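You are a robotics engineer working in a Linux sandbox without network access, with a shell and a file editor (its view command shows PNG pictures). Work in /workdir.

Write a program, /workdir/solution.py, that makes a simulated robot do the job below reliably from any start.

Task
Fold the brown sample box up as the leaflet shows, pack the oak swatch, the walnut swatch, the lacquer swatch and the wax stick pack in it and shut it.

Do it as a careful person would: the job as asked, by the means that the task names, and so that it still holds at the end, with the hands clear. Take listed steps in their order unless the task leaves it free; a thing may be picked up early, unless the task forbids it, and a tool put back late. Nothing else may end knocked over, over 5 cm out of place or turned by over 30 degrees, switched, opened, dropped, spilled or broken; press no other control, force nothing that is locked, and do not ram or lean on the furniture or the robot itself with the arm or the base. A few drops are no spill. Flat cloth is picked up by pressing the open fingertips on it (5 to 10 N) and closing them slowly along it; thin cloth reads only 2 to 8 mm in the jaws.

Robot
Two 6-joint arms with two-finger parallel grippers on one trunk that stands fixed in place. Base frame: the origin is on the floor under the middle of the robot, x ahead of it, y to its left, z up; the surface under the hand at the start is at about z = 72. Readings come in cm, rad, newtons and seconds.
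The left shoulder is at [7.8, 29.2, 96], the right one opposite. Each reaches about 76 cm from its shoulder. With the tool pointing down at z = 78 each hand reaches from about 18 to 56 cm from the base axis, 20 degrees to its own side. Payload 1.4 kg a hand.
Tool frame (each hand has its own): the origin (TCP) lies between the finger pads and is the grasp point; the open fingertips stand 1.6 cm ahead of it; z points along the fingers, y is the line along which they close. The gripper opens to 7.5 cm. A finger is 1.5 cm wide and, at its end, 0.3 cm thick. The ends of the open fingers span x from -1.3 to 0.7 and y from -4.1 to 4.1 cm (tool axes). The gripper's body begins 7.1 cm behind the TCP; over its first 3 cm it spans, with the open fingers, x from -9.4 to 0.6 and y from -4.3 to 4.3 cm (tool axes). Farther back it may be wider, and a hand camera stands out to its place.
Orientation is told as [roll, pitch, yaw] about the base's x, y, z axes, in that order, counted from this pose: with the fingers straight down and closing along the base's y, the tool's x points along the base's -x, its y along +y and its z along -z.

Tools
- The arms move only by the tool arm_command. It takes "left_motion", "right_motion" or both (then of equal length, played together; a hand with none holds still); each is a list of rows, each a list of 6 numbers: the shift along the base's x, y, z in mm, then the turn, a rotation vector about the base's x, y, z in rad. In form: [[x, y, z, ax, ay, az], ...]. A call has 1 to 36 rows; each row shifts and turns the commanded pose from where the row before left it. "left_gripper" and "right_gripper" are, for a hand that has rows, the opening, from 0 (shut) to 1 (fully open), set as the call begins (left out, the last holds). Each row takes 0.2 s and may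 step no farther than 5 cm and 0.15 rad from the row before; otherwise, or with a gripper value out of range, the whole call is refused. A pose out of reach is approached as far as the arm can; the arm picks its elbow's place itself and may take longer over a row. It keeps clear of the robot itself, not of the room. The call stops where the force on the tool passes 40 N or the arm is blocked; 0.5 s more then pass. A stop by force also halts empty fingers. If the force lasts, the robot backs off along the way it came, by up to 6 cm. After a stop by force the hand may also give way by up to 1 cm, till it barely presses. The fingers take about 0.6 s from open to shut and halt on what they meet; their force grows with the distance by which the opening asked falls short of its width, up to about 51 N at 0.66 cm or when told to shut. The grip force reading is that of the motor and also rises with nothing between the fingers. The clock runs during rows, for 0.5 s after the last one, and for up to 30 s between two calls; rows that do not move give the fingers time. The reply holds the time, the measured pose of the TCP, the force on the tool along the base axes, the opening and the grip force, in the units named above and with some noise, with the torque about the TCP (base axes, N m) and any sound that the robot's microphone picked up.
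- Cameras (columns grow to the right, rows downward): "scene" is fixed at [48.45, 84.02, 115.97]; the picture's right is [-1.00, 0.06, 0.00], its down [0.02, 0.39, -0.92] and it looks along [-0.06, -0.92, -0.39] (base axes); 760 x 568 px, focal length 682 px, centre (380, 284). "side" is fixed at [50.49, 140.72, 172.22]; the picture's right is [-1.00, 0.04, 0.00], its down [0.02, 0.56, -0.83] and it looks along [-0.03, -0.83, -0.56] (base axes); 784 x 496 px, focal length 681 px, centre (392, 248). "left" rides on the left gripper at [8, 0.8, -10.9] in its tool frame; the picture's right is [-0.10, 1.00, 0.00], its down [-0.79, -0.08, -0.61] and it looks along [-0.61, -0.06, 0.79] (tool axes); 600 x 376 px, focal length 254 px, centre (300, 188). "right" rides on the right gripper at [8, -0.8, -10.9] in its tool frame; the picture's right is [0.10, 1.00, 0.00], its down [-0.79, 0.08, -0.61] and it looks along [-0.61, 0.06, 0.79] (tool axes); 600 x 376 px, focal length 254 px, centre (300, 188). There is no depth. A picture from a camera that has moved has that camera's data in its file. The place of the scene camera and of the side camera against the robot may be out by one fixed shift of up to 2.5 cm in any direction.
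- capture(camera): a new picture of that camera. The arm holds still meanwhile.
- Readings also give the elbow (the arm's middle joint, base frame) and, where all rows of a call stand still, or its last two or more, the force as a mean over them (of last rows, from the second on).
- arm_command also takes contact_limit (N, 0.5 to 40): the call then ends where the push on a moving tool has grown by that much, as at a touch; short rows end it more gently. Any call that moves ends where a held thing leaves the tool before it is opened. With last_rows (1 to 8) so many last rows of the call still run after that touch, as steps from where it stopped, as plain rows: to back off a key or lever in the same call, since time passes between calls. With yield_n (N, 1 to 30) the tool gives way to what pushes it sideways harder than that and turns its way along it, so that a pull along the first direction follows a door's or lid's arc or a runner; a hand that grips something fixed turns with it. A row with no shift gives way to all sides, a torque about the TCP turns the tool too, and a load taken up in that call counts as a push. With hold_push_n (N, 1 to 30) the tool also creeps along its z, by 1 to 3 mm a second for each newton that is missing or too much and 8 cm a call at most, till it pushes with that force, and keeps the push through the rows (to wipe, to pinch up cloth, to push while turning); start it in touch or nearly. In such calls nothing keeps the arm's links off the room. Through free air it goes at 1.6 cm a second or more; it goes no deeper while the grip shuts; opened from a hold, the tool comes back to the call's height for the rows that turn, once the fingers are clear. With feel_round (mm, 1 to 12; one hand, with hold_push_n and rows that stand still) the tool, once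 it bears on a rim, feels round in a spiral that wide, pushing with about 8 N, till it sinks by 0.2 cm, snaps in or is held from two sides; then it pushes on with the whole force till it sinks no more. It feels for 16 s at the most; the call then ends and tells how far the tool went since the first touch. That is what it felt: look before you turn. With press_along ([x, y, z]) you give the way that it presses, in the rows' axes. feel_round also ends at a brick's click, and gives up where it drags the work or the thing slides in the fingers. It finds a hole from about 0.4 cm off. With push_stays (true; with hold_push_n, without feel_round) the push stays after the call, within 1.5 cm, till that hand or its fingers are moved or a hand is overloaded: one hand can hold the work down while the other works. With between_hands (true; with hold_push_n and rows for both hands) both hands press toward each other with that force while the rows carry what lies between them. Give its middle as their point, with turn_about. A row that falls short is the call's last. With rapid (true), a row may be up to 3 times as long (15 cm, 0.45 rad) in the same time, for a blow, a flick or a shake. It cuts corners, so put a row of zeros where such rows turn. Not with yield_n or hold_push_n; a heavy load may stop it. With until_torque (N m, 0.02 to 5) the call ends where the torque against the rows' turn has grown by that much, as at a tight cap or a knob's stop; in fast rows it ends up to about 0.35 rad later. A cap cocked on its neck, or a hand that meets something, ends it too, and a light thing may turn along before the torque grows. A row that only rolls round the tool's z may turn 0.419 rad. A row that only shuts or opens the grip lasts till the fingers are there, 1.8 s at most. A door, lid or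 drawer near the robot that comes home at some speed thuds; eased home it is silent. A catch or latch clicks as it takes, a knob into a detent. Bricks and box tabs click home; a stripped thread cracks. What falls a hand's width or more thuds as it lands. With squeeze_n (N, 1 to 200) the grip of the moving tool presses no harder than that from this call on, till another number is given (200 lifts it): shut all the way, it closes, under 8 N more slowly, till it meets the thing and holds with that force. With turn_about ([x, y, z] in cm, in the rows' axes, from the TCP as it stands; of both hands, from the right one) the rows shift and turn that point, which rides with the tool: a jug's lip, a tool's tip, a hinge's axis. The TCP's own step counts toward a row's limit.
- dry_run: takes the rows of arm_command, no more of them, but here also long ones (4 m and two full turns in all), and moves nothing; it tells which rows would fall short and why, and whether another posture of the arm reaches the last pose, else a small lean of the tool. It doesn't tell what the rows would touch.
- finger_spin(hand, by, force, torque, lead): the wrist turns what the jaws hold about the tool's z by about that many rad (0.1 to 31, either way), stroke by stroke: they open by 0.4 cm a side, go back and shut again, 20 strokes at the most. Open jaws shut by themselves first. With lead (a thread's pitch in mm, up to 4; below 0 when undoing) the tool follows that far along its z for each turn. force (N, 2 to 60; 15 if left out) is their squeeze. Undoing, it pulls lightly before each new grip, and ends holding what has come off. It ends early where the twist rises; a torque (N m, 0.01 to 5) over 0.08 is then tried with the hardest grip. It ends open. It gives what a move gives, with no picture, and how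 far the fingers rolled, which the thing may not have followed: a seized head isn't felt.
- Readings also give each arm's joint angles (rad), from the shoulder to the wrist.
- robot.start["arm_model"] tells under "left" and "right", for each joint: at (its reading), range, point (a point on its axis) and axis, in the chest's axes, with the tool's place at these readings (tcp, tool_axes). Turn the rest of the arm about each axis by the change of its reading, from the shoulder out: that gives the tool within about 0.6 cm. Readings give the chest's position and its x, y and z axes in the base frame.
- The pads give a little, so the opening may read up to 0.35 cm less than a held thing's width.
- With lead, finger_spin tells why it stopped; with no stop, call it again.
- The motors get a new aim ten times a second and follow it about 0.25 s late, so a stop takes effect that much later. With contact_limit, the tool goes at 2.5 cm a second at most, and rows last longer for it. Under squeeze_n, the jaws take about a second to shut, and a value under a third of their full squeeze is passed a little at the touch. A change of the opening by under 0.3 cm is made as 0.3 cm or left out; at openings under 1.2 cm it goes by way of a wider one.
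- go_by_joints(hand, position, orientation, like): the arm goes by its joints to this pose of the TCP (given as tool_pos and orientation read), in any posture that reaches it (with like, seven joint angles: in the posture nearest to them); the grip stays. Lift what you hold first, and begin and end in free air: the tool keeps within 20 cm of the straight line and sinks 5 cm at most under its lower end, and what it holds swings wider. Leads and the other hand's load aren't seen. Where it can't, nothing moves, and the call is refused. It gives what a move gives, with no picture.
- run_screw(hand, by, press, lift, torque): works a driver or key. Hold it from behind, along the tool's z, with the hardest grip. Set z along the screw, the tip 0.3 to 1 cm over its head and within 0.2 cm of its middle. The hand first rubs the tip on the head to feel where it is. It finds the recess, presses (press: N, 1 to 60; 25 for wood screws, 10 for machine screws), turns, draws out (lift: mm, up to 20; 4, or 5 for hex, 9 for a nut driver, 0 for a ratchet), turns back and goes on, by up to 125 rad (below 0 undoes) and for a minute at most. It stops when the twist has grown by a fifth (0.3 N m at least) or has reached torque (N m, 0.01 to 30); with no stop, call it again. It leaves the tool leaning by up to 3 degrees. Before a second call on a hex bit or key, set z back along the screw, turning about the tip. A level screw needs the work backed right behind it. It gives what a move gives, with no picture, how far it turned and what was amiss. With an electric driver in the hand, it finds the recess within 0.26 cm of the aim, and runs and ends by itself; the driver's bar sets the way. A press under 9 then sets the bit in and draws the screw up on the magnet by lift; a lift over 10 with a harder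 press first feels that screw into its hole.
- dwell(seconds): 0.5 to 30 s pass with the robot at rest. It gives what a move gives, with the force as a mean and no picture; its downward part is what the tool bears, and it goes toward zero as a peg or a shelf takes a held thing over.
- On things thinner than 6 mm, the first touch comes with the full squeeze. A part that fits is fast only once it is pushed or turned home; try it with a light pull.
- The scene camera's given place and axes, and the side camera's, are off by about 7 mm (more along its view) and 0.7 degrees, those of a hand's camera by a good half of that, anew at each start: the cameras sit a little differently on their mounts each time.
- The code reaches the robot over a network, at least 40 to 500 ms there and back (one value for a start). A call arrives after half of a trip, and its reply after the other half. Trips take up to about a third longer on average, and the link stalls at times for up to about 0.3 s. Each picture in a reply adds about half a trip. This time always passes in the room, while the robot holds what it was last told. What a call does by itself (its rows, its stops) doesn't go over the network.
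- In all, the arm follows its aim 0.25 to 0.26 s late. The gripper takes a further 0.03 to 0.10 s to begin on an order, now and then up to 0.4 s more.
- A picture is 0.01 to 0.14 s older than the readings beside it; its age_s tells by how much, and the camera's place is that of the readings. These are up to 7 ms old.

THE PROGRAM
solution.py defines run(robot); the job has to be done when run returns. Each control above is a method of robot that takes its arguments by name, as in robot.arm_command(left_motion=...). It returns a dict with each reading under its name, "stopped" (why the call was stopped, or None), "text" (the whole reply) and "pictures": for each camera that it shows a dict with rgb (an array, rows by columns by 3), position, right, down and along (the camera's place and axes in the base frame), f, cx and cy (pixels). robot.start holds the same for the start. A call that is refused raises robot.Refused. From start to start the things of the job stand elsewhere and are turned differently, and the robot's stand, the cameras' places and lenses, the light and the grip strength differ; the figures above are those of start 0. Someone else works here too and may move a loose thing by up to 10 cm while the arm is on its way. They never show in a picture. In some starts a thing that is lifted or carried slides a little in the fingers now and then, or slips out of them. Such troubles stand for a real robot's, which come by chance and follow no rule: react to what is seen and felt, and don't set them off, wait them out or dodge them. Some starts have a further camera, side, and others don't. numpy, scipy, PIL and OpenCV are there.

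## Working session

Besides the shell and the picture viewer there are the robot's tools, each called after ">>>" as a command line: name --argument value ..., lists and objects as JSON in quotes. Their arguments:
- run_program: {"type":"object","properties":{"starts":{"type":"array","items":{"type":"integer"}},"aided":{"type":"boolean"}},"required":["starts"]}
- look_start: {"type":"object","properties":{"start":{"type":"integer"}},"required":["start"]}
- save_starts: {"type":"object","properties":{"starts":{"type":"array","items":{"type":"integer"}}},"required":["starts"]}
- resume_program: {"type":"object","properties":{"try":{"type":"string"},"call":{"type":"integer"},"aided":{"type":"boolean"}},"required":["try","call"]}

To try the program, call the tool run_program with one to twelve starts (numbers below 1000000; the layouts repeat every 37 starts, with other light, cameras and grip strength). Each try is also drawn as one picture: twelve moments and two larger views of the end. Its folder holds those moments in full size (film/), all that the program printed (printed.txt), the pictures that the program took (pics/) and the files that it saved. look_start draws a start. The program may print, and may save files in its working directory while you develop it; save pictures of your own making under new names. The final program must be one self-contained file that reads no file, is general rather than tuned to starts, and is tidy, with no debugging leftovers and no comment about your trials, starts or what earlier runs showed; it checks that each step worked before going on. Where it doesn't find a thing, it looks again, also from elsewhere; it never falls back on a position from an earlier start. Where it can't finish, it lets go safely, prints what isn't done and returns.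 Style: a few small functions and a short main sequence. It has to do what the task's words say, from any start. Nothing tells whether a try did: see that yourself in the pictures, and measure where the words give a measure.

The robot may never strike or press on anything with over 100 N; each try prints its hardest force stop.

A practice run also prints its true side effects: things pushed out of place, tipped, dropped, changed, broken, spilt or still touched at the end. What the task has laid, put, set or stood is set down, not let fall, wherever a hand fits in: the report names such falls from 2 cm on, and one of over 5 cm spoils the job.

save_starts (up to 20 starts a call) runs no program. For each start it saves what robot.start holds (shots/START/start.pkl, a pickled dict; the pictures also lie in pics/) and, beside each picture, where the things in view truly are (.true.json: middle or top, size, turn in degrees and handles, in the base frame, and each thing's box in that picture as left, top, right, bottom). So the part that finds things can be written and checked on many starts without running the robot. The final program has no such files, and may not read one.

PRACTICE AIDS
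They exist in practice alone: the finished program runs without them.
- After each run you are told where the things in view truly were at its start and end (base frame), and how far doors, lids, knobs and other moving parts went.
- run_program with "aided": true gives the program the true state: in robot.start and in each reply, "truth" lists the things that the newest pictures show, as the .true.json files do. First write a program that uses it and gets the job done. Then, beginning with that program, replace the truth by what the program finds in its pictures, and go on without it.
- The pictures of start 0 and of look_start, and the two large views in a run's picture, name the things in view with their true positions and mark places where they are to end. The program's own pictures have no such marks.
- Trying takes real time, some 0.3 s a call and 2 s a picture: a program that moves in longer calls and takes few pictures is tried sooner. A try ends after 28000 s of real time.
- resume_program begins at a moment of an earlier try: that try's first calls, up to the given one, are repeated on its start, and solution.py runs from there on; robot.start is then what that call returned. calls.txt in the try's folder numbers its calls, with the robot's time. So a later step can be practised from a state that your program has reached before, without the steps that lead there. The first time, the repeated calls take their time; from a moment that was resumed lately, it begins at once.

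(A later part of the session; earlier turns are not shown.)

```bash
cd /workdir; cat src/f_fold.py
```

```text
# ---- Ways to work on the card ----

LOW = 42
SIDES = ("sideR", "sideL")
SQUARE = dict.fromkeys(SIDES, 92)
WORK_PLACES = list(product(product((34, 37, 40, 43), (-9, -13, -17, -21)), range(-120, -221, -10)))
STATIONS = (((36, -9), -172), ((40, -11), -213), ((40, -13), -170))
UPRIGHT = (90, 75, 105, 60, 120, 48, 132)
HOLDING_LEANS = ((12, 0), (26, 0), (30, 35), (30, -35), (38, 0), (24, 65), (36, 45))
TILTS = (0, 15, -15, 30, -30, 42, -42, 52, -52)


def distance_to(cell, place):
    """How far the box is from a place and heading; a quarter of a cm counts for a degree."""
    return np.linalg.norm(place[0] - cell.origin[:2]) + abs(wrap(place[1] - cell.yaw)) / 4


def work_place(cell, plan):
    """The nearest other place to which the box can be slid so that a plan works out."""
    card = card_points(cell.angles)[::9]
    for place in sorted(WORK_PLACES, key=partial(distance_to, cell)):
        if distance_to(cell, place) > 2.5 and max(cell.angles[side] for side in SIDES) > LOW:
            with cell.supposing(*place):
                fits = cell.supported(np.zeros(3), 4) and cell.room_round(card) > -1.5 and plan()
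            if fits and len(plan_slide(cell, sliding_way(cell, *place))[0]) > 6:
                return place


def make_room(cell, plan):
    """Slide the box, or else put an item aside, so that a plan works out. Returns whether there was a way to."""
    place = work_place(cell, plan)
    if place:
        note("--- arrange", plan.func.__name__, *place)  # dev
        steer(cell, *place)
        return True
    with cell.table.ignoring_items():
        hindered = cell.items and plan()
    if hindered:
        put_aside(cell, min(cell.items, key=lambda name: cdist([cell.item(name)[0]], card_points(cell.angles)).min()))
    return bool(hindered)


def arrange(cell, plans, what):
    """Plan a step, by the first of the ways to plan it that works out, if need be after making room for it."""
    for plan in plans:
        found = plan()
        for _ in range(3):
            if found or not make_room(cell, plan):
                break
            found = plan()
        if found:
            return found
    raise Failed(f"the hands cannot reach the {what}")


class Flap:
    """A panel's hinge as it lies now: a point on it, the way out when flat, the way up, and the way along."""

    def __init__(self, angles, name):
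        turn, shift = panel_frames({**angles, name: 0})[name]
        _, point, out, outline = PANELS[name]
        self.point, self.out, self.up = turn @ point + shift, turn @ out, turn @ Z
        self.along = turn @ np.abs(np.cross(Z, out))
        self.length = ((outline - point[:2]) @ out[:2]).max()
        self.upright = abs(self.along[2]) > 0.5
        self.along *= np.sign(self.along[2]) if self.upright else 1
        self.name, self.now = name, angles[name]
        self.low = self.now < LOW and not self.upright and self.point[2] < 1
        self.taken = float(np.clip(self.now + 33, 48, 62)) if self.low else self.now

    def way(self, angle):
        return np.cos(np.radians(angle)) * self.out + np.sin(np.radians(angle)) * self.up

    def at(self, angle, radius, along=0.0, inward=0.0):
        return self.point + radius * self.way(angle) + along * self.along + inward * self.way(angle + 90)

    def angle(self, point):
        return np.degrees(np.arctan2((point - self.point) @ self.up, (point - self.point) @ self.out))

    def axes(self, angle, tilt, side):
        """Tool axes in the flap's plane, tilted along the hinge; side tells toward which end the camera looks."""
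        cos, sin, way = np.cos(np.radians(tilt)), np.sin(np.radians(tilt)), self.way(angle)
        return tool_axes(cos * way + sin * self.along, side * (cos * self.along - sin * way))

    def grip(self, angle, along, tilt, side):
        """The pose that holds the flap by its faces."""
        return self.at(angle, 0.62 * self.length, along), self.axes(angle, tilt, side)

    def grips(self, angles, *how):
        tip, axes = self.grip(0, *how)
        turns = Rotation.from_rotvec(np.outer(angles, np.cross(self.out, self.up)), degrees=True).as_matrix()
        return list(zip(turns @ (tip - self.point) + self.point, turns @ axes))


def finger_pose(tip, axes, width, toward):
    """The pose that puts the fingertip on that side at a place."""
    return tip - width / 2 * axes[:, 1] * np.sign(axes[:, 1] @ toward), axes


def resting(most):
    """The angle to which a crease springs back after it was held for a while."""
    return 0.59 * most


def pinch_path(hand, flap, along, side):
    """Poses that roll the open hand about its inner fingertip, which presses on the card next to a flap."""
    pivot, span = flap.at(0, flap.length - 6.9, along, CARD / 2), 6.9
    path = [finger_pose(pivot + lift * Z, flap.axes(86.5, 0, side), span + 0.9, -flap.out) for lift in (1.2, -0.3)]
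    for lean, slack in ((-3.5, 0.9), (-3.5, 0.2), (-1, 0.1), (6, 0), (15, -0.3), (24, -0.8), (31, -1.5), (37, -1.9)):
        pose = finger_pose(pivot, flap.axes(90 + lean, 0, side), span + slack, -flap.out)
        path.append(hand.pushing(pose, -30 * Z, pivot - pose[0]) if hand.reaches([pose]) else pose)
    return path[:hand.follows(path)]


def plan_pinch(cell, name, places):
    flap = Flap(cell.angles, name)
    length, way = max(((len(pinch_path(way[0], flap, *way[1:])), way) for way in product((cell.right, cell.left), places, (1, -1))),
                      key=lambda pair: pair[0])
    return way if length >= 9 else None


def pinch_lift(cell, name, places):
    """Crease a flat flap so that its edge stays off the table."""
    flap = Flap(cell.angles, name)
    hand, along, side = arrange(cell, [partial(plan_pinch, cell, name, places)], name)
    note("--- pinch", name, hand.name, along, side)  # dev
    cell.other(hand).park()
    tip, axes = pinch_path(hand, flap, along, side)[0]
    hand.travel((tip + 5 * Z, axes), 7.5)
    hand.look(slid=0.4, **{name: 4})
    path = pinch_path(hand, flap, along, side)
    hand.move(path[:1])
    hand.trim()
    hand.move(path[1:3], step=1.2, settle=1)
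    with suppress(Failed):
        hand.move(path[3:4], 0, squeeze_n=21, settle=5)
        where(hand, "shut", name)  # dev
        hand.move(path[4:], turn=0.06, settle=1)
    where(hand, "rolled", name)  # dev
    if hand.width > 3:
        cell.wait(20)
        where(hand, "held", name)  # dev
    hand.move([hand.pushing(hand.pose, -8 * Z)], 7.5, settle=1)
    hand.move([(tip + 0.5 * Z - 0.5 * flap.out, flap.axes(105, 0, side)), (tip + 5 * Z, axes)])
    cell.angles[name] = max(cell.angles[name], 25 if flap.length < 4.2 else 19)
    hand.look(slid=1.2, **{name: 10})


def holding_path(hand, spot, lean, swing, turn, press=20):
    toward = turn_z(swing) @ hand.toward_shoulder(spot)
    pose = spot, tool_axes(leaning(toward, lean), turn_z(turn) @ toward)
    return [(spot + 7 * Z, pose[1]), (spot + 1.2 * Z, pose[1]), pose, hand.pushing(pose, -press * Z) if press and hand.reaches([pose], 0) else pose]


def hold_beside(holder, spots, room):
    """A way to press on the card at one of the spots, clear of the room that the other arm takes."""
    card, best = card_points(holder.cell.angles), (1.8, None)
    room = room[np.unique(np.round(room / 1.2), axis=0, return_index=True)[1]]
    for (lean, swing), spot, turn in product(HOLDING_LEANS, spots, (0, 45, -45, 85, -85)):
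        hold = vec(*spot, CARD), lean, swing, turn
        pose = holding_path(holder, *hold, 0)[2]
        if holder.cell.supported(hold[0], 2) and gap(holder.room([pose], 0), room) > best[0] and not hand_meets(pose, 0, card[card[:, 2] > 0.8], 0.6):
            path = holding_path(holder, *hold)
            clear = holder.reaches(path, 0) and gap(holder.room(path[2:], 0), room)
            if clear > 3:
                return hold
            best = (clear, hold) if clear > best[0] else best
    return best[1]


def hold_down(holder, hold):
    holder.cell.other(holder).park()
    holder.travel(holding_path(holder, *hold)[0], 0)
    holder.look(slid=0.3)
    holder.move(holding_path(holder, *hold)[1:], step=1.5, settle=1)
    where(holder, "holding", "-")  # dev


def approach(flap, along, tilt, side):
    """Poses that bring the fingers, 3 cm open, round a flap's edge; under a low flap, one slides along the table."""
    tip, axes = flap.grip(flap.taken, along, tilt, side)
    if not flap.low:
        return [(tip - back * axes[:, 2], axes) for back in (5.5, 3, 0)]
    edge, low = flap.at(flap.now, flap.length, along), 0.2 + 0.45 * abs(np.sin(np.radians(tilt)))
    under = edge - flap.way(flap.taken) * (edge[2] - low) / flap.way(flap.taken)[2]
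    outside = edge + 0.7 * flap.out + (low - edge[2]) * Z
    path = [finger_pose(spot, axes, 3, flap.out) for spot in (outside + 4 * Z, outside + 0.6 * Z, outside, under)]
    return path + [(under - 0.3 * Z, axes)]


def rolls(cell, flap, least, goal, places, tilts):
    """The ways to turn a flap in one grip, the best first: how far, with which hand, and how."""
    angles, found = np.linspace(flap.taken, goal, 25), []
    card = card_points(cell.angles, np.array(NAMES)[CARRIED[flap.name]])
    needed = np.sum([angle < least or resting(angle) < flap.now + 3 for angle in angles])
    for tilt, along, side in product(tilts, places, (-1, 1)):
        path = flap.grips(angles, along, tilt, side)
        for hand in (cell.right, cell.left):
            count = hand.follows(path, 0.3)
            if count > needed and hand.reaches(approach(flap, along, tilt, side), 3):
                count = next((k for k in range(count) if hand_meets(path[k], 0.3, card)), count)
                if count > needed:
                    score = angles[count - 1] - 12 * (abs(along) > 7) - 0.5 * tilts.index(tilt)
                    found.append((score, angles[count - 1], hand, (along, tilt, side)))
    return [way[1:] for way in sorted(found, key=lambda way: -way[0])]


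def take_flap(hand, name, *how, squeeze=200):
    """Grip a flap by its faces. Returns the angle at which it is held."""
    cell = hand.cell
    hand.travel(approach(Flap(cell.angles, name), *how)[0], 3)
    hand.look(slid=0.4, **{name: 4})
    flap = Flap(cell.angles, name)
    path = approach(flap, *how)
    hand.move(path[1:2])
    hand.trim()
    hand.move(path[2:4], step=0.7 if flap.low else 1.2, settle=1)
    where(hand, "around", name)  # dev
    hand.move(path[-1:], 0, squeeze_n=squeeze, settle=5)
    where(hand, "gripped", name)  # dev
    if hand.width < 0.1:
        raise Failed(f"the fingers missed the {name}")
    return flap.taken


def let_go(hand, slid=1.2, **unsure):
    hand.move([hand.aim], 3, settle=1)
    hand.back_off(5.5)
    hand.look(slid, **unsure)


def plan_roll(cell, name, least, goal, places, tilts, spots):
    flap = Flap(cell.angles, name)
    for limit, hand, how in rolls(cell, flap, least, goal, places, tilts)[:6]:
        if not spots:
            return limit, hand, how, None
        path = flap.grips(np.linspace(flap.taken, limit, 8), *how)
        hold = hold_beside(cell.other(hand), spots, hand.room(path + approach(flap, *how)[:1], 3))
        if hold:
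            return limit, hand, how, hold


def roll_flap(cell, name, enough, goal, places, tilts=TILTS, spots=()):
    """Grip a flap by its faces and turn it toward the goal; the other hand holds the box at one of the spots, if any."""
    flap = Flap({**cell.angles, **(SQUARE if name[:-1] != "side" else {})}, name)
    limit, hand, how, hold = arrange(cell, [partial(plan_roll, cell, name, least, goal, places, tilts, spots) for least in (enough, 0)], name)
    note("--- roll", name, limit, hand.name, *how, *(hold or ()))  # dev
    hold_down(cell.other(hand), hold) if hold else cell.other(hand).park()
    try:
        start = take_flap(hand, name, *how)
        path = flap.grips(np.linspace(start, limit, 9), *how)
        hand.move(path if hold else [hand.pushing(pose, -3 * Z) for pose in path], turn=0.07, settle=2)
        where(hand, "rolled", name, PANELS[name][0])  # dev
        cell.wait(5 if flap.upright else 30)
        where(hand, "held", name, PANELS[name][0])  # dev
        rest = cell.angles[name] = resting(limit)
        hand.move(flap.grips(np.linspace(limit, max(rest + 6, start), 5), *how), turn=0.09)
    except Failed:
        let_go(hand, 2.5, **{name: 30})
    else:
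        let_go(hand, 0.3 if hold else 1.2, **{name: 12})
    if hold:
        hand.park()
        cell.other(hand).back_off(7)


def pressing_route(flap, goal, along, side):
    """One fingertip stands on the card while the other one lays a raised flap over toward it."""
    pivot = flap.at(0, -min(flap.length + 1.3, 6.8 - flap.length * np.cos(np.radians(flap.now))), along, CARD / 2)
    axes = flap.axes(90 + np.clip((flap.now - 65) / 2, 0, 12), 0, side)
    route = [(finger_pose(pivot + lift * Z, axes, 7.5, -flap.out), 7.5, np.zeros(3)) for lift in (7, 3.5, -0.3)]
    route.append((route[-1][0], 7.5, -12 * Z))
    for angle in np.linspace(flap.now, goal, 8)[1:]:
        span = flap.at(angle, 0.66 * flap.length, along, -0.3) - pivot
        width = min(np.linalg.norm(span), 7.5)
        axes = flap.axes(90 + np.degrees(np.arcsin(span[2] / width)), 0, side)
        route.append((finger_pose(pivot, axes, width, -flap.out), width, -22 * Z))
    return route


def can_follow(hand, route):
    return all(hand.reaches([pose], width) and hand.reaches([hand.pushing(pose, force)], width) for pose, width, force in route)


def plan_press(cell, name, goal, places):
    flap, card = Flap(cell.angles, name), card_points(cell.angles, np.array(NAMES)[CARRIED[name]])
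    for along, hand, side in product(places, (cell.right, cell.left), (1, -1)):
        route = pressing_route(flap, goal, along, side)
        if can_follow(hand, route) and not any(hand_meets(pose, width, card[card[:, 2] > 0.8]) for pose, width, _ in route):
            return hand, (goal, along, side)


def press_flap(cell, name, goal, places):
    """Lay a raised flap far over, so that it springs back to upright."""
    hand, how = arrange(cell, [partial(plan_press, cell, name, goal, places)], name)
    note("--- press", name, hand.name, *how)  # dev
    cell.other(hand).park()
    hand.travel(*pressing_route(Flap(cell.angles, name), *how)[0][:2])
    hand.look(slid=0.4, **{name: 4})
    route = pressing_route(Flap(cell.angles, name), *how)
    hand.move([route[1][0]])
    hand.trim(0.25)
    follow(hand, route[2:], name, step=1.5, turn=0.08)
    cell.wait(30)
    where(hand, "held", name)  # dev
    follow(hand, [(pose, width, -10 * Z) for pose, width, _ in route[-3:2:-2]], name)
    hand.move([pose for pose, _, _ in route[2::-2]], 7.5)
    cell.angles[name] = resting(goal)
    hand.look(slid=0.8, **{name: 12})


def fold_flap(cell, name, places, least, rest):
    """Turn a flap that lies on the table past upright, so that it springs back to the angle rest, or to the least one."""
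    goal, middle = min(rest / resting(1), 178), [along for along in places if abs(along) < 7]
    for attempt in range(10):
        if cell.angles[name] > least:
            return
        if cell.angles[name] < (19 if attempt < 2 else 11):
            pinch_lift(cell, name, middle)
        elif cell.angles[name] < 55:
            roll_flap(cell, name, 105, min(goal, 155), places)
        else:
            press_flap(cell, name, goal, middle)
    raise Failed(f"the {name} does not stay up")


def ear_spots(name):
    ear = PANELS[name][1][:2]
    return sorted((spot for spot in product((-5, 0, 5), (-10, -5, 0, 5, 10)) if np.linalg.norm(spot - ear) > 12.5),
                  key=lambda spot: abs(spot[1]) > 7)


def fold_ear(cell, name):
    spots = ear_spots(name)
    for _ in range(4):
        if cell.angles[name] > 70:
            return
        roll_flap(cell, name, 140, 150, (0.0,), UPRIGHT, spots)


def sliding_way(cell, spot, yaw):
    """Shifts and turns (box frame) that lead the box to a place and heading, in a bow round what stands on the table."""
    shift, swing = (vec(*spot, TABLE) - cell.origin) @ cell.turn * vec(1, 1, 0), wrap(yaw - cell.yaw)
    card = card_points(cell.angles)[::9]

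    def way(bow):
        return [(share * shift + np.sin(np.pi * share) * bow, share * swing) for share in np.linspace(0, 1, 11)]

    def cost(bow):
        return np.linalg.norm(bow) + sum(max(1 - cell.room_round(card @ turn_z(turn).T + place), 0) + 3 * (not cell.supported(place, 4))
                                         for place, turn in way(bow))

    return way(min((size * heading(toward) for size in (0, 4, 8) for toward in range(0, 360, 45)), key=cost))


def sliding_path(pose, way):
    """The poses that take the gripped box along a way; the pads and the card give by a few degrees."""
    return [(turn_z(swing) @ pose[0] + shift + 0.2 * Z, turn_z(swing + np.clip(swing, -4, 4)) @ pose[1]) for shift, swing in way]


def plan_slide(cell, way):
    """The grip on a side that takes the box farthest along a way, after that part of the way."""
    best = [], None, None, None
    for tilt, name, hand, along, side in product(TILTS, SIDES, (cell.right, cell.left), (3, -3, 6, -6), (-1, 1)):
        flap = Flap(cell.angles, name)
        if len(best[0]) < len(way) and flap.now > LOW and hand.reaches(approach(flap, along, tilt, side), 3):
            pose = flap.grip(flap.now, along, tilt, side)
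            count = hand.follows(sliding_path(pose, way), 3)
            if count > len(best[0]) and not hand_meets(pose, 3, card_points(cell.angles, [name])):
                best = way[:count], hand, name, (along, tilt, side)
    return best


def slide(hand, way):
    cell, (tip, axes) = hand.cell, hand.pose
    hand.move(sliding_path((tip, axes), way), step=1.2, turn=0.05, settle=1)
    hand.trim(0.6, 4, vec(1, 1, 0))
    turn = turn_z(np.degrees(rotvec(hand.pose[1] @ axes.T)[2]) - np.clip(way[-1][1], -4, 4))
    cell.origin, cell.turn = cell.in_base((hand.pose[0] - turn @ tip) * vec(1, 1, 0)), cell.turn @ turn
    hand.lead = np.zeros(3)
    hand.move([hand.pose], step=1.5)


def steer(cell, spot, yaw):
    """Slide the box to a place and heading, by a raised side."""
    for attempt in range(4):
        if distance_to(cell, (spot, yaw)) < 2.5 + attempt / 2:
            return
        way, hand, name, how = plan_slide(cell, sliding_way(cell, spot, yaw))
        if len(way) < 3:
            raise Failed("the box cannot be moved to where both hands reach it")
        note("--- steer", name, hand.name, len(way), *how, "to", spot, yaw, "room", min(cell.room_round(card_points(cell.angles) @ turn_z(t).T + p) for p, t in way))  # dev
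        cell.other(hand).park()
        take_flap(hand, name, *how)
        slide(hand, way[1:])
        where(hand, "steered", name)  # dev
        let_go(hand)


def follow(hand, route, name, **options):
    """Go along a route of poses, each with its opening and the force that it takes."""
    for pose, width, force in route:
        with suppress(Slipped):
            hand.move([hand.pushing(pose, force)], width, **options)
        where(hand, "route", *name.split())  # dev


def lifting_route(angles, *how):
    """The inner wall, held by its faces, draws the front wall up and lets it down again."""
    route = [(pose, 3, np.zeros(3)) for pose in approach(Flap(angles, "inner"), *how)[:1]]
    for front, bend, pull in ((15, 5, 1), (35, -5, 3), (52, -22, 5), (65, -33, 6), (45, -15, 2), (30, 0, 0)):
        pose = Flap({**angles, "front": front}, "inner").grip(angles["inner"] + bend, *how)
        route.append((pose, 0, pull * Flap(angles, "front").way(front + 90)))
    return route


def hold_during(hand, route, along):
    """If the hand can follow the route: how the other one can hold the box meanwhile, in line with the push."""
    if can_follow(hand, route):
        room = np.concatenate([hand.room([pose, hand.pushing(pose, force)], width) for pose, width, force in route])
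        return hold_beside(hand.cell.other(hand), [(along, 1), (along, 3.5), (along - 2, 4), (along, 5)], room)


def plan_lift(cell):
    for tilt, hand, side in product(TILTS[:7], (cell.left, cell.right), (1, -1)):
        hold = hold_during(hand, lifting_route(cell.angles, 0, tilt, side), 0)
        if hold:
            return hand, (0, tilt, side), hold


def lift_front(cell):
    """Crease the front wall, so that a finger fits under it."""
    hand, how, hold = arrange(cell, [partial(plan_lift, cell)], "front wall")
    note("--- lift front", hand.name, *how, *hold)  # dev
    hold_down(cell.other(hand), hold)
    take_flap(hand, "inner", *how)
    follow(hand, lifting_route(cell.angles, *how)[1:], "front inner", step=0.8)
    cell.angles["front"] = 25
    let_go(hand, 0.3, front=12, inner=12)
    hand.park()
    cell.other(hand).back_off(7)


def closing_route(angles, along, tilt, side):
    """One finger's pad raises the front wall; then the other finger turns the inner wall over the ears and down."""
    flap, route = Flap(angles, "front"), []

    def add(tip, lean, width, force):
        route.append((finger_pose(tip, flap.axes(lean, tilt, side), width, -Y), width, force))

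    for back, up, push in ((7.0, 5, 0), (6.4, 1.6, 0), (6.2, -0.1, 2), (6.0, 0.9, 0), (4.0, 0.8, 0)):
        add(flap.at(0, back, along) + up * Z, 50, 7.2, -push * Z)
    for front, lean, depth, push in ((40, 55, 1.4, 2), (57, 62, 1.7, 3), (70, 56, 1.8, 5), (82, 50, 1.9, 7), (90, 44, 2.0, 8)):
        add(flap.at(front, flap.length, along, -CARD / 2) - depth * flap.way(max(lean, front)), lean, 7.2, push * flap.way(front + 90))
    for lean, width, *force in ((45, 4.5, 7, -2), (58, 3.9, 4, -7), (72, 3.5, 2, -9), (84, 3.0, 0, -9), (90, 2.2, 0, -7)):
        add(flap.at(90, 2.6, along, -CARD / 2), lean, width, vec(0, *force))
    return route


def stroking_route(along, axes):
    return [((vec(along, -7.25, height), axes), width, -push * Z) for height, width, push in ((3.0, 2.3, 0), (1.7, 1.2, 17))]


def topping_route(along, lean, toward, turn):
    """The shut fingertips press on the top of the front wall."""
    spot, axes = vec(along, -7.15, 5.3), tool_axes(leaning(heading(toward), lean), heading(turn))
    return [((spot + lift * Z, axes), 0, vec(0, push / 14, -push)) for lift, push in ((6, 0), (1.3, 0), (0, 8), (0, 28))]


def plan_top(hand, room):
    for lean, along, toward, turn in product((0, 12, 24), (-4.5, -6), (180, 135, 90), (90, 65, 115)):
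        route = topping_route(along, lean, toward, turn)
        if can_follow(hand, route) and gap(hand.room([route[0][0], route[3][0], hand.pushing(*route[3][::2])], 0), room) > 2.5:
            return along, lean, toward, turn


def plan_close(cell):
    for how in ((2, 35, 1), (2, 26, 1), (3, 42, 1), (1, 18, 1)):
        route = closing_route(cell.angles, *how)
        stroke = stroking_route(how[0], route[-1][0][1])
        hold = hold_during(cell.left, route + stroke, how[0])
        top = hold and plan_top(cell.right, cell.left.room([stroke[0][0], cell.left.pushing(*stroke[1][::2])], 2.3))
        if top:
            return how, hold, top


def stroke_down(hand, along, axes):
    """Squeeze the double wall lightly and stroke down it, which draws the inner wall down."""
    high, (low, _, force) = stroking_route(along, axes)
    follow(hand, [high], "front inner top", settle=1)
    hand.move([high[0]], 0, squeeze_n=13, settle=6)
    where(hand, "soft", "front", "inner", "top")  # dev
    hand.move([hand.pushing(low, force)], step=1, settle=2)
    where(hand, "down", "front", "inner", "top")  # dev


def close_front(cell):
    """Raise the front wall, fold the inner wall over the ears and press its tabs into the floor until they click."""
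    how, hold, top = arrange(cell, [partial(plan_close, cell)], "front wall")
    note("--- close front", *how, *hold, *top)  # dev
    hand, helper, clicks = cell.left, cell.right, cell.clicks
    hold_down(helper, hold)
    hand.travel(*closing_route(cell.angles, *how)[0][:2])
    hand.look(inner=4, front=4)
    route = closing_route(cell.angles, *how)
    follow(hand, route[1:3], "front", step=1.2, settle=1)
    hand.feel_table()
    hand.move([route[3][0]])
    hand.trim(0.25)
    follow(hand, route[4:], "front inner top", step=0.9, turn=0.08)
    cell.wait(1)
    if hand.width > 2.7:
        cell.angles.update(front=45, inner=100)
        raise Failed("the inner wall does not go over the ears")
    cell.angles.update(front=90, inner=175)
    stroke_down(hand, how[0], route[-1][0][1])
    helper.back_off(8)
    helper.travel(*topping_route(*top)[0][:2])
    with suppress(Lost):
        helper.look(0.3, inner=6)
    helper.move([topping_route(*top)[1][0]], step=1.5)
    helper.trim()
    follow(helper, topping_route(*top)[2:], "front inner top", step=1, settle=1)
    for _ in range(4):
        if cell.clicks == clicks:
            stroke_down(hand, how[0], route[-1][0][1])
            cell.wait(4)
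    follow(hand, [((hand.pose[0] + 0.5 * Z, route[-1][0][1]), 4, np.zeros(3))], "front inner top", settle=1)
    helper.back_off(6)
    helper.park()
    hand.back_off(7)
    if cell.clicks == clicks:
        cell.angles.update(front=55, inner=110)
        raise Failed("the tabs of the front wall did not click")
    cell.angles["inner"] = 180
    hand.look(1.0)
```

```bash
cd /workdir; cat src/e_survey.py src/g_lid.py src/h_items.py src/i_main.py
```

```text
# ---- Looking over the whole table ----

LOOKOUTS = {"right": ((31, -30, 145), (32, -16, 200)), "left": ((31, 28, 190), (33, 12, 165))}


def overview(cell, rounds):
    """Pictures from high up, with each hand at its lookouts, and of the fixed camera; all in the box frame."""
    views = []
    for k in rounds:
        for hand in (cell.left, cell.right):
            x, y, turn = LOOKOUTS[hand.name][k]
            hand.travel(hand.to_box((vec(x, y, TABLE + 30), tool_axes(leaning(heading(turn), 8), heading(turn)))), 7.5)
        views += [cell.left.view(), cell.right.view()]
    return views + [View(cell.robot.capture(camera="scene")["pictures"]["scene"]).enter(cell.origin, cell.turn)]


def locate_box(cell, views, reach, swing, unsure=()):
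    """Find the box within this reach and turn of where it was. Returns the views that show it, fitted to it."""
    spot, yaw, views = find_box(views, cell.angles, reach, np.arange(-swing, swing, 5), unsure)
    cell.origin, cell.turn, cell.just_surveyed = cell.in_base(spot), cell.turn @ turn_z(yaw), True
    for name in unsure:
        scan_hinge(views, cell.angles, name, 35)
    for view in views:
        fit_view(view, cell.angles, np.zeros(3), vec(1, 1, 1, 1, 1, 1), {}, (4, 3))
    note("located", cell.robot.n, len(views), cell.origin[:2], cell.yaw, box_error(cell), angs(cell.angles))  # dev
    return views


def locate_items(cell, views):
    for name in ITEMS:
        if name not in cell.packed:
            cell.note_item(name, find_item(views, cell.angles, name, np.zeros(3), 65))
    note("items", *[f"{name[:3]} {fmt(spot[:2].round(1))}" for name, (spot, _) in cell.items.items()])  # dev


def survey(cell):
    """Find the box and the items, and map the table round them."""
    views = locate_box(cell, overview(cell, (0, 1)), 45, 180)
    for view in views:
        if view.hand:
            view.hand.twist = view.hand.errors(view)[1]
    locate_items(cell, views)
    covered = [card_points(cell.angles)] + [plane(cell.item(name)[0], 3, 0.7).reshape(-1, 3) for name in cell.items]
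    cell.table.measure(views, cell.origin, cell.turn, np.concatenate(covered))
    cell.note_item(None, None)


def let_go_safely(cell):
    """Open both hands and draw them back from whatever they touch."""
    for hand in (cell.left, cell.right):
        if hand.pose[0][2] < 22:
            with suppress(Failed):
                hand.move([hand.pose], min(hand.width + 2.5, 7.5), step=1.5, settle=2, squeeze_n=200)
            hand.back_off(6)


def recover(cell, *unsure):
    """After a mishap: let go, and find the box, these hinges and the items anew."""
    let_go_safely(cell)
    locate_items(cell, locate_box(cell, overview(cell, (0, 1)), 20, 50, unsure))


def persist(cell, step, *args, unsure=(), tries=4):
    """Do a step; after a mishap look anew and do it again."""
    for left in reversed(range(tries)):
        try:
            return step(cell, *args)
        except Failed as reason:
            note("!!! FAILED", cell.robot.n, step.__name__, *map(str, args), str(reason))  # dev
            if not left:
                raise
            recover(cell, *unsure)


# ---- The lid ----

RAISING = ((0, 0), (12, 3), (28, 6), (44, 8), (60, 9), (76, 10))


def raising_route(angles, name, along, tilt, side, last_tilt):
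    """A wing, held lightly by its faces so that it can pivot there, draws the lid and the back wall up."""
    flap = Flap(angles, name)
    route = [(approach(flap, along, tilt, side)[0], 3, np.zeros(3))]
    for back, lid in RAISING:
        tip = Flap({**angles, "back": back, "lid": lid}, name).at(flap.now, 0.55 * flap.length, along)
        axes = flap.axes(flap.now, tilt + (last_tilt - tilt) * back / RAISING[-1][0], side)
        route.append(((tip, axes), 0, 1.5 * Flap(angles, "back").way(back + 90) * (back > 0)))
    return route


def plan_raise(cell):
    for (tilt, last_tilt), name, hand, along, side in product(
            ((15, -35), (0, -35), (-15, -42), (30, -35), (-30, -50)), ("wingR", "wingL"), (cell.right, cell.left), (1.5, -0.5), (1, -1)):
        route = raising_route(cell.angles, name, along, tilt, side, last_tilt)
        if can_follow(hand, route) and not any(hand_meets(pose, 3, card_points({**cell.angles, "back": back, "lid": lid}, [name]))
                                               for (pose, _, _), (back, lid) in zip(route[1:], RAISING)):
            hold = hold_beside(cell.other(hand), [(0, -1), (-4, -1), (4, -1)], hand.room([pose for pose, _, _ in route], 3))
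            if hold:
                return hand, name, (along, tilt, side, last_tilt), hold


def raise_lid(cell):
    hand, name, how, hold = arrange(cell, [partial(plan_raise, cell)], "lid")
    note("--- raise", hand.name, name, *how, *hold)  # dev
    hold_down(cell.other(hand), hold)
    take_flap(hand, name, *how[:3], squeeze=16)
    route = raising_route(cell.angles, name, *how)
    follow(hand, route[2:], "back lid " + name, step=1.2, turn=0.07)
    cell.wait(30)
    where(hand, "held", "back", "lid", name)  # dev
    hand.move([route[-2][0], route[-3][0]], step=1.2, turn=0.07, settle=1)
    cell.angles.update(back=resting(RAISING[-1][0]), lid=2)
    let_go(hand, 0.3, back=10, lid=10)
    hand.park()
    cell.other(hand).back_off(7)


def on_lid(back, lid, axes, radius, push=0):
    """The fingertips at the lid's outside; while it still lies back, the fingers' flank is at its far edge."""
    flap = Flap({**dict.fromkeys(HINGES, 0), "back": back}, "lid")
    tip = flap.at(lid, flap.length, 0, -0.4) + 3 * axes[:, 2] if back + lid < 75 else flap.at(lid, radius, 0, -0.4)
    return finger_pose(tip + 0.3 * Y, axes, 0.9, -Y), 0.9, (22 / radius + push) * flap.way(lid + 90)


def shutting_route(angles, lean, toward, turn):
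    """The hand goes behind the lid and lays it over until the tuck flap is inside the front wall."""
    axes = tool_axes(leaning(heading(toward), lean), heading(turn))
    route = [on_lid(angles["back"] + (88 - angles["back"]) * share, angles["lid"] + (10 - angles["lid"]) * share, axes, 11.5)
             for share in np.linspace(0, 1, 6)]
    route += [on_lid(89, lid, axes, radius, push) for lid, radius, push in (
        (20, 10, 0), (32, 9, 0), (45, 8.3, 0), (57, 8, 0), (66, 8, 2), (74, 8, 5), (82, 8, 8), (88, 8, 11))]
    tip = route[0][0][0] + 2 * Y
    return [((tip - 7 * axes[:, 2], axes), 0.9, np.zeros(3)), ((tip, axes), 0.9, np.zeros(3))] + route


def horn_path(axes):
    """The fingers, leaning forward, come down astride the front wall; the back of the inner one is a shoehorn."""
    return [(vec(0, -7.1, 4.0) - back * axes[:, 2], axes) for back in (8, 3.5, 0)]


def plan_shut(cell):
    horns = (tool_axes(leaning(-Y, 28), heading(turn)) for turn in (0, 180))
    horn = next((axes for axes in horns if cell.left.reaches(horn_path(axes), 3.4)), None)
    for how in product((30, 24), (90, 75), (0, -12, 12)):
        route = shutting_route(cell.angles, *how)
        if horn is not None and can_follow(cell.right, route + [(route[-1][0], 0.9, -18 * Z)]):
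            return how, horn


def set_horn(hand, axes):
    """Grip the front wall; the opening tells how deep the fingers are."""
    path = horn_path(axes)
    hand.travel(path[0], 3.4)
    hand.look(0.4, back=6)
    hand.move(path[1:2], step=1.5)
    hand.trim()
    tip = path[2][0]
    for _ in range(3):
        hand.move([(tip, axes)], 3.4, step=1.2, settle=1)
        hand.move([(tip, axes)], 0, squeeze_n=14, settle=6)
        where(hand, "horn", "front")  # dev
        if 1.25 < hand.width < 1.8:
            return
        tip = tip + np.clip((hand.width - 1.5) / 0.47, -0.9, 0.9) * Z
    raise Failed("the fingers do not sit on the front wall")


def shut_lid(cell):
    how, horn = arrange(cell, [partial(plan_shut, cell)], "lid")
    note("--- shut", *how, horn[:, 2], horn[:, 0])  # dev
    hand, holder = cell.right, cell.left
    hand.park()
    set_horn(holder, horn)
    hand.travel(*shutting_route(cell.angles, *how)[0][:2])
    hand.look(0.3, back=6, lid=6)
    route = shutting_route(cell.angles, *how)
    hand.move([route[1][0]])
    hand.trim(0.3)
    follow(hand, route[2:-2], "back lid tuck", step=1.0, settle=1)
    for width, goal in ((2.4, route[-2]), (3.2, route[-1])):
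        holder.move([holder.aim], width, settle=2)
        follow(hand, [goal], "back lid tuck", step=1.0, settle=1)
        if hand.pose[0][2] < 5.8:
            break
    holder.move(horn_path(horn)[1::-1], step=1)
    where(holder, "left off", "back", "lid", "tuck")  # dev
    over, axes = route[-1][0]
    follow(hand, [((over, axes), 0.9, -18 * Z)], "back lid tuck wingR wingL", step=0.8, settle=1)
    cell.wait(30)
    where(hand, "held", "back", "lid", "tuck")  # dev
    cell.angles.update(back=90, lid=90, tuck=88)
    hand.move([(over, axes), (over - 10 * axes[:, 2], axes)], step=1)
    where(hand, "off", "back", "lid", "tuck")  # dev
    hand.look(1, lid=10, back=4)
# ---- The items ----
# A grip is (turn from the item's x axis toward which the hand leans, lean, camera side, shift toward the near end).

GRIPS = [(turn, lean, side, 0) for lean, side in ((12, 1), (22, 1), (0, 1), (30, 1), (36, 1), (42, 1), (12, -1), (22, -1))
         for turn in (90, 270, 0, 180)]
FAR_GRIPS = [(turn + sign * skew, lean, 1, short) for lean, skew, short in (
    (46, 0, 1.2), (46, 14, 1.2), (48, 0, 2.1), (48, 26, 0.8), (51, 0, 2.3), (51, 14, 1.8), (53, 0, 2.6), (53, 16, 2.3))
    for turn in (90, 270, 0, 180) for sign in ((1, -1) if skew else (1,))]
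PLACES_IN_BOX = [vec(x, y, CARD) for y in (3.3, -2.6) for x in (-3.2, 3.2)]


def gripping(place, grip, lift=0.0):
    """The pose that holds an item which lies at this place, or this far above it."""
    (spot, yaw), (turn, lean, side, short) = place, grip
    toward = heading(yaw + turn)
    height = 0.35 + lean / 120 + max(lean - 48, 0) / 9
    return spot + (height + lift) * Z + (short - lean / 60) * toward, tool_axes(leaning(toward, lean), side * toward)


def held_width(name, grip):
    return ITEMS[name][abs(wrap(grip[0], 180)) < 45]


def item_points(name, place):
    return np.mgrid[-0.5:0.51:0.125, -0.5:0.51:0.125, 0.5:1.1:0.5].reshape(3, -1).T * ITEMS[name] @ turn_z(place[1]).T + place[0]


def can_work_at(hand, place, grip, width, solid):
    path = [gripping(place, grip, lift) for lift in (0, 3, 7)]
    return hand.reaches(path, width) and not any(hand_meets(pose, width, solid, 0.2 if grip[1] < 48 else -0.2) for pose in path)


def plan_carry(cell, name, goals, grips=GRIPS):
    """A hand, a grip and one of the goals (lists of places, the best first) that suit both ends of the way."""
    solid = np.concatenate([card_points(cell.angles, ["floor"])] + [item_points(*packed) for packed in cell.packed.items()]
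                           + [item_points(other, cell.item(other)) for other in cell.items if other != name])
    solid = solid[solid[:, 2] > 0.6]
    with cell.table.ignoring_items():
        ways = [(hand, grip) for grip, hand in product(grips, (cell.left, cell.right)) if can_work_at(hand, cell.item(name), grip, 7.5, solid)]
        for goal, (hand, grip) in product(goals, ways):
            for spot, toward in goal:
                if can_work_at(hand, (spot, toward - grip[0]), grip, held_width(name, grip) + 1.1 if spot[2] > 0.1 else 7.5, solid):
                    return hand, grip, (spot, toward - grip[0])


def sight_item(hand, name, reach):
    """Look for an item near where it was. Returns its place, with the height that the hand's readings give it."""
    cell = hand.cell
    spot, yaw = cell.item(name)
    found = find_item([hand.view()], cell.angles, name, spot, reach, 0.5)
    note("  sight", cell.robot.n, name, found and (found[0] - spot).round(1), found and wrap(found[1] - yaw, 180))  # dev
    if not found:
        raise Lost(f"the {name} is not where it was")
    found = found[0], yaw + wrap(found[1] - yaw, 180)
    cell.note_item(name, found)
    if np.linalg.norm((found[0] - spot)[:2]) > 3.5 or abs(found[1] - yaw) > 15:
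        raise Moved(f"the {name} was moved")
    return found


def close_in(hand, name, pose_at, width):
    """Bring the hand near its pose at an item, looking twice on the way. Returns the item's place."""
    def backed(place, back, up):
        tip, axes = pose_at(place)
        return tip - back * axes[:, 2] + up * Z, axes

    hand.travel(backed(hand.cell.item(name), 4.5, 3), width)
    spot, yaw = sight_item(hand, name, 14)
    hand.move([backed((spot * vec(1, 1, 0.6), yaw), 2, 1.8)], step=1.5)
    hand.trim(0.3)
    spot, yaw = sight_item(hand, name, 6)
    return spot * vec(1, 1, 0.8), yaw


def pick_up(hand, name, grip):
    place = close_in(hand, name, partial(gripping, grip=grip), 7.5)
    with suppress(FellShort):
        hand.move([gripping(place, grip, 1.8)], step=0.8)
        hand.trim(0.2)
    with suppress(FellShort):
        hand.move([gripping(place, grip, -0.1)], step=0.5, settle=1)
    hand.move([hand.aim], 0, squeeze_n=11, settle=7)
    where(hand, "picked", "-")  # dev
    note("  miss", hand.pose[0] - gripping(place, grip)[0], hand.reading("joint angles")[3])  # dev
    if not -0.55 < hand.width - held_width(name, grip) < 0.35 + abs(wrap(grip[0], 90)) / 16:
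        raise Failed(f"the fingers missed the {name}")
    hand.cell.note_item(name, None)
    tip, axes = gripping(place, grip, 4)
    hand.move([(tip - grip[3] * axes[:, 2], axes)], step=1, carrying=True)


def set_down(hand, name, grip, place, into_box):
    """Lower the held item to a place; in the box's back row, slide it on toward the back to make room."""
    width = held_width(name, grip)
    hand.travel(gripping(place, grip, 7 if into_box else 4), load=True)
    if into_box:
        with suppress(Lost):
            hand.look(0.3)
        for lift in (5.5, 2.8):
            hand.move([gripping(place, grip, lift)], step=0.8, carrying=True)
            hand.trim(0.25)
        hand.move([gripping(place, grip, 0.6)], step=0.5, settle=1, carrying=True)
        place = place[0] + 1.3 * Y * (place[0][1] > 0), place[1]
    hand.move([gripping(place, grip, 0.6), gripping(place, grip, -0.5)], step=0.4, settle=1, carrying=True)
    where(hand, "set", "-")  # dev
    if hand.width < width - 0.8:
        raise Slipped(f"the {name} left the fingers")
    hand.move([gripping(place, grip, -0.1)], width + 1.1 if into_box else 7.5, settle=2, squeeze_n=200)
    if into_box:
        hand.cell.packed[name] = place[0] - 0.3 * Y * (place[0][1] > 0), place[1]
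    else:
        hand.cell.note_item(name, place)
    tip, axes = hand.aim
    hand.move([(tip + 2.5 * Z - 0.8 * Y * into_box, axes), (tip + 7 * Z - 1.3 * Y * into_box, axes)], step=1.2)


def carry(cell, name, way, into_box):
    hand, grip, place = way
    note("--- carry", name, hand.name, *grip, *place)  # dev
    cell.other(hand).park()
    pick_up(hand, name, grip)
    set_down(hand, name, grip, place, into_box)


def plan_pack(cell, name):
    free = [spot for spot in PLACES_IN_BOX if all(np.linalg.norm(spot - other) > 3.5 for other, _ in cell.packed.values())]
    return plan_carry(cell, name, [[(spot + shift, toward) for shift in (0, 0.3 * Y, -0.3 * X * np.sign(spot[0])) for toward in (-90, 90, 0, 180)] for spot in free])


def work_area(cell):
    """Points (base frame) that the card covers now or will cover at the stations ahead."""
    walls = card_points({**cell.angles, **SQUARE})[::7]
    return np.concatenate([cell.in_base(card_points(cell.angles)[::7])] + [walls @ turn_z(yaw).T + vec(*spot, TABLE) for spot, yaw in cell.stations])


def spare_places(cell, name):
    """Places on the table, the best first, that are out of the way and easy to reach; each with the way to a shoulder."""
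    table, spots, found = cell.table, Table.GRID[::3, ::3].reshape(-1, 3) + TABLE * Z, []
    others = [spot for other, (spot, _) in cell.items.items() if other != name] + [-999 * X]
    spots = spots[(table.free[table.cells(spots)] > 4.5) & (table.clear[table.cells(spots)] > 6) & (spots[:, 0] > 28)]
    room = np.minimum(cdist(spots[:, :2], work_area(cell)[:, :2]).min(1) - 7.5, cdist(spots, others).min(1) - 8.5)
    for hand in (cell.left, cell.right):
        reach = np.linalg.norm((spots - hand.arm.points[0])[:, :2], axis=1)
        cost = np.abs(reach - 47) + 0.2 * np.linalg.norm(spots - cell.items[name][0], axis=1) - 2 * np.minimum(room, 5)
        found += [(cost[k], (spots[k] - cell.origin) @ cell.turn * vec(1, 1, 0), hand) for k in np.argsort(cost) if room[k] > 0 and reach[k] < 63][:25]
    return [(spot, bearing(hand.toward_shoulder(spot))) for _, spot, hand in sorted(found, key=lambda way: way[0])]


def put_aside(cell, name):
    """Move an item to where it is out of the way and easy to take; a far one is taken by its near end."""
    goals = [[place] for place in spare_places(cell, name)]
    for grips, bend in ((GRIPS, 0.55), (FAR_GRIPS, 0.7), (FAR_GRIPS, 0.5), (FAR_GRIPS, 0.3), (FAR_GRIPS, 0.1)):
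        with cell.stretching(bend):
            way = plan_carry(cell, name, goals, grips)
        if way:
            with cell.stretching(0.1):
                return carry(cell, name, way, False)
    raise Failed(f"the {name} is out of reach")


def pack(cell, name):
    if name not in cell.items:
        raise Lost(f"the {name} is not to be seen")
    for _ in range(4):
        way = plan_pack(cell, name)
        if way:
            return carry(cell, name, way, True)
        put_aside(cell, name)
    raise Failed(f"the {name} cannot be brought into the box")


# ---- The job ----

SIDE_PLACES, INNER_PLACES, WING_PLACES, TUCK_PLACES = (2, -2, 5, -5), (4.7, -4.7, 0), (1.5, 4, -0.5), (0, 3, -3, 5, -5)


def clear_way(cell):
    """Put aside the items that lie where the card is or will be."""
    for name in sorted(cell.items, key=lambda name: cell.items[name][0][0]):
        if name in cell.items and cdist([cell.items[name][0][:2]], work_area(cell)[:, :2]).min() < 6:
            persist(cell, put_aside, name)


def next_station(cell):
    clear_way(cell)
    (x, y), yaw = cell.stations.pop(0)
    persist(cell, steer, (x + max(6 - cell.table.free[cell.table.cells(vec(x, y))], 0), y), yaw)


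def fold_up(cell, name, *how):
    persist(cell, fold_flap, name, *how, unsure=[name])


def first_side(cell):
    """The side that can be turned farthest where the blank lies; it then serves as a handle."""
    def farthest(name):
        ways = rolls(cell, Flap({**cell.angles, name: 22}, name), 0, 155, SIDE_PLACES, TILTS)
        return ways[0][0] if ways and plan_pinch(cell, name, SIDE_PLACES) else 0

    return max(SIDES, key=farthest)


def fold_sides(cell):
    first = first_side(cell)
    for name in sorted(SIDES, key=lambda name: name != first) + [first]:
        fold_up(cell, name, SIDE_PLACES, 86, 92)


def fold_ears(cell):
    for names in (("bearR", "bearL", "fearL"), ("fearR",)):
        next_station(cell)
        for name in names:
            persist(cell, fold_ear, name, unsure=[name])


def fold_front(cell):
    fold_flap(cell, "inner", INNER_PLACES, 66, 84)
    if cell.angles["front"] < 15:
        lift_front(cell)
    close_front(cell)


def fold_lid(cell):
    fold_up(cell, "wingL", WING_PLACES, 88, 95)
    next_station(cell)
    fold_up(cell, "tuck", TUCK_PLACES, 72, 78)
    fold_up(cell, "wingR", WING_PLACES, 88, 95)
    persist(cell, raise_lid, unsure=["back", "lid"])


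def pack_all(cell):
    for name in ITEMS:
        persist(cell, pack, name, tries=6)


def do_job(cell):
    survey(cell)
    clear_way(cell)
    fold_sides(cell)
    fold_ears(cell)
    persist(cell, fold_front, unsure=["front", "inner"])
    fold_lid(cell)
    pack_all(cell)
    persist(cell, shut_lid, unsure=["back", "lid"])
    cell.right.park()
    cell.left.park()
```

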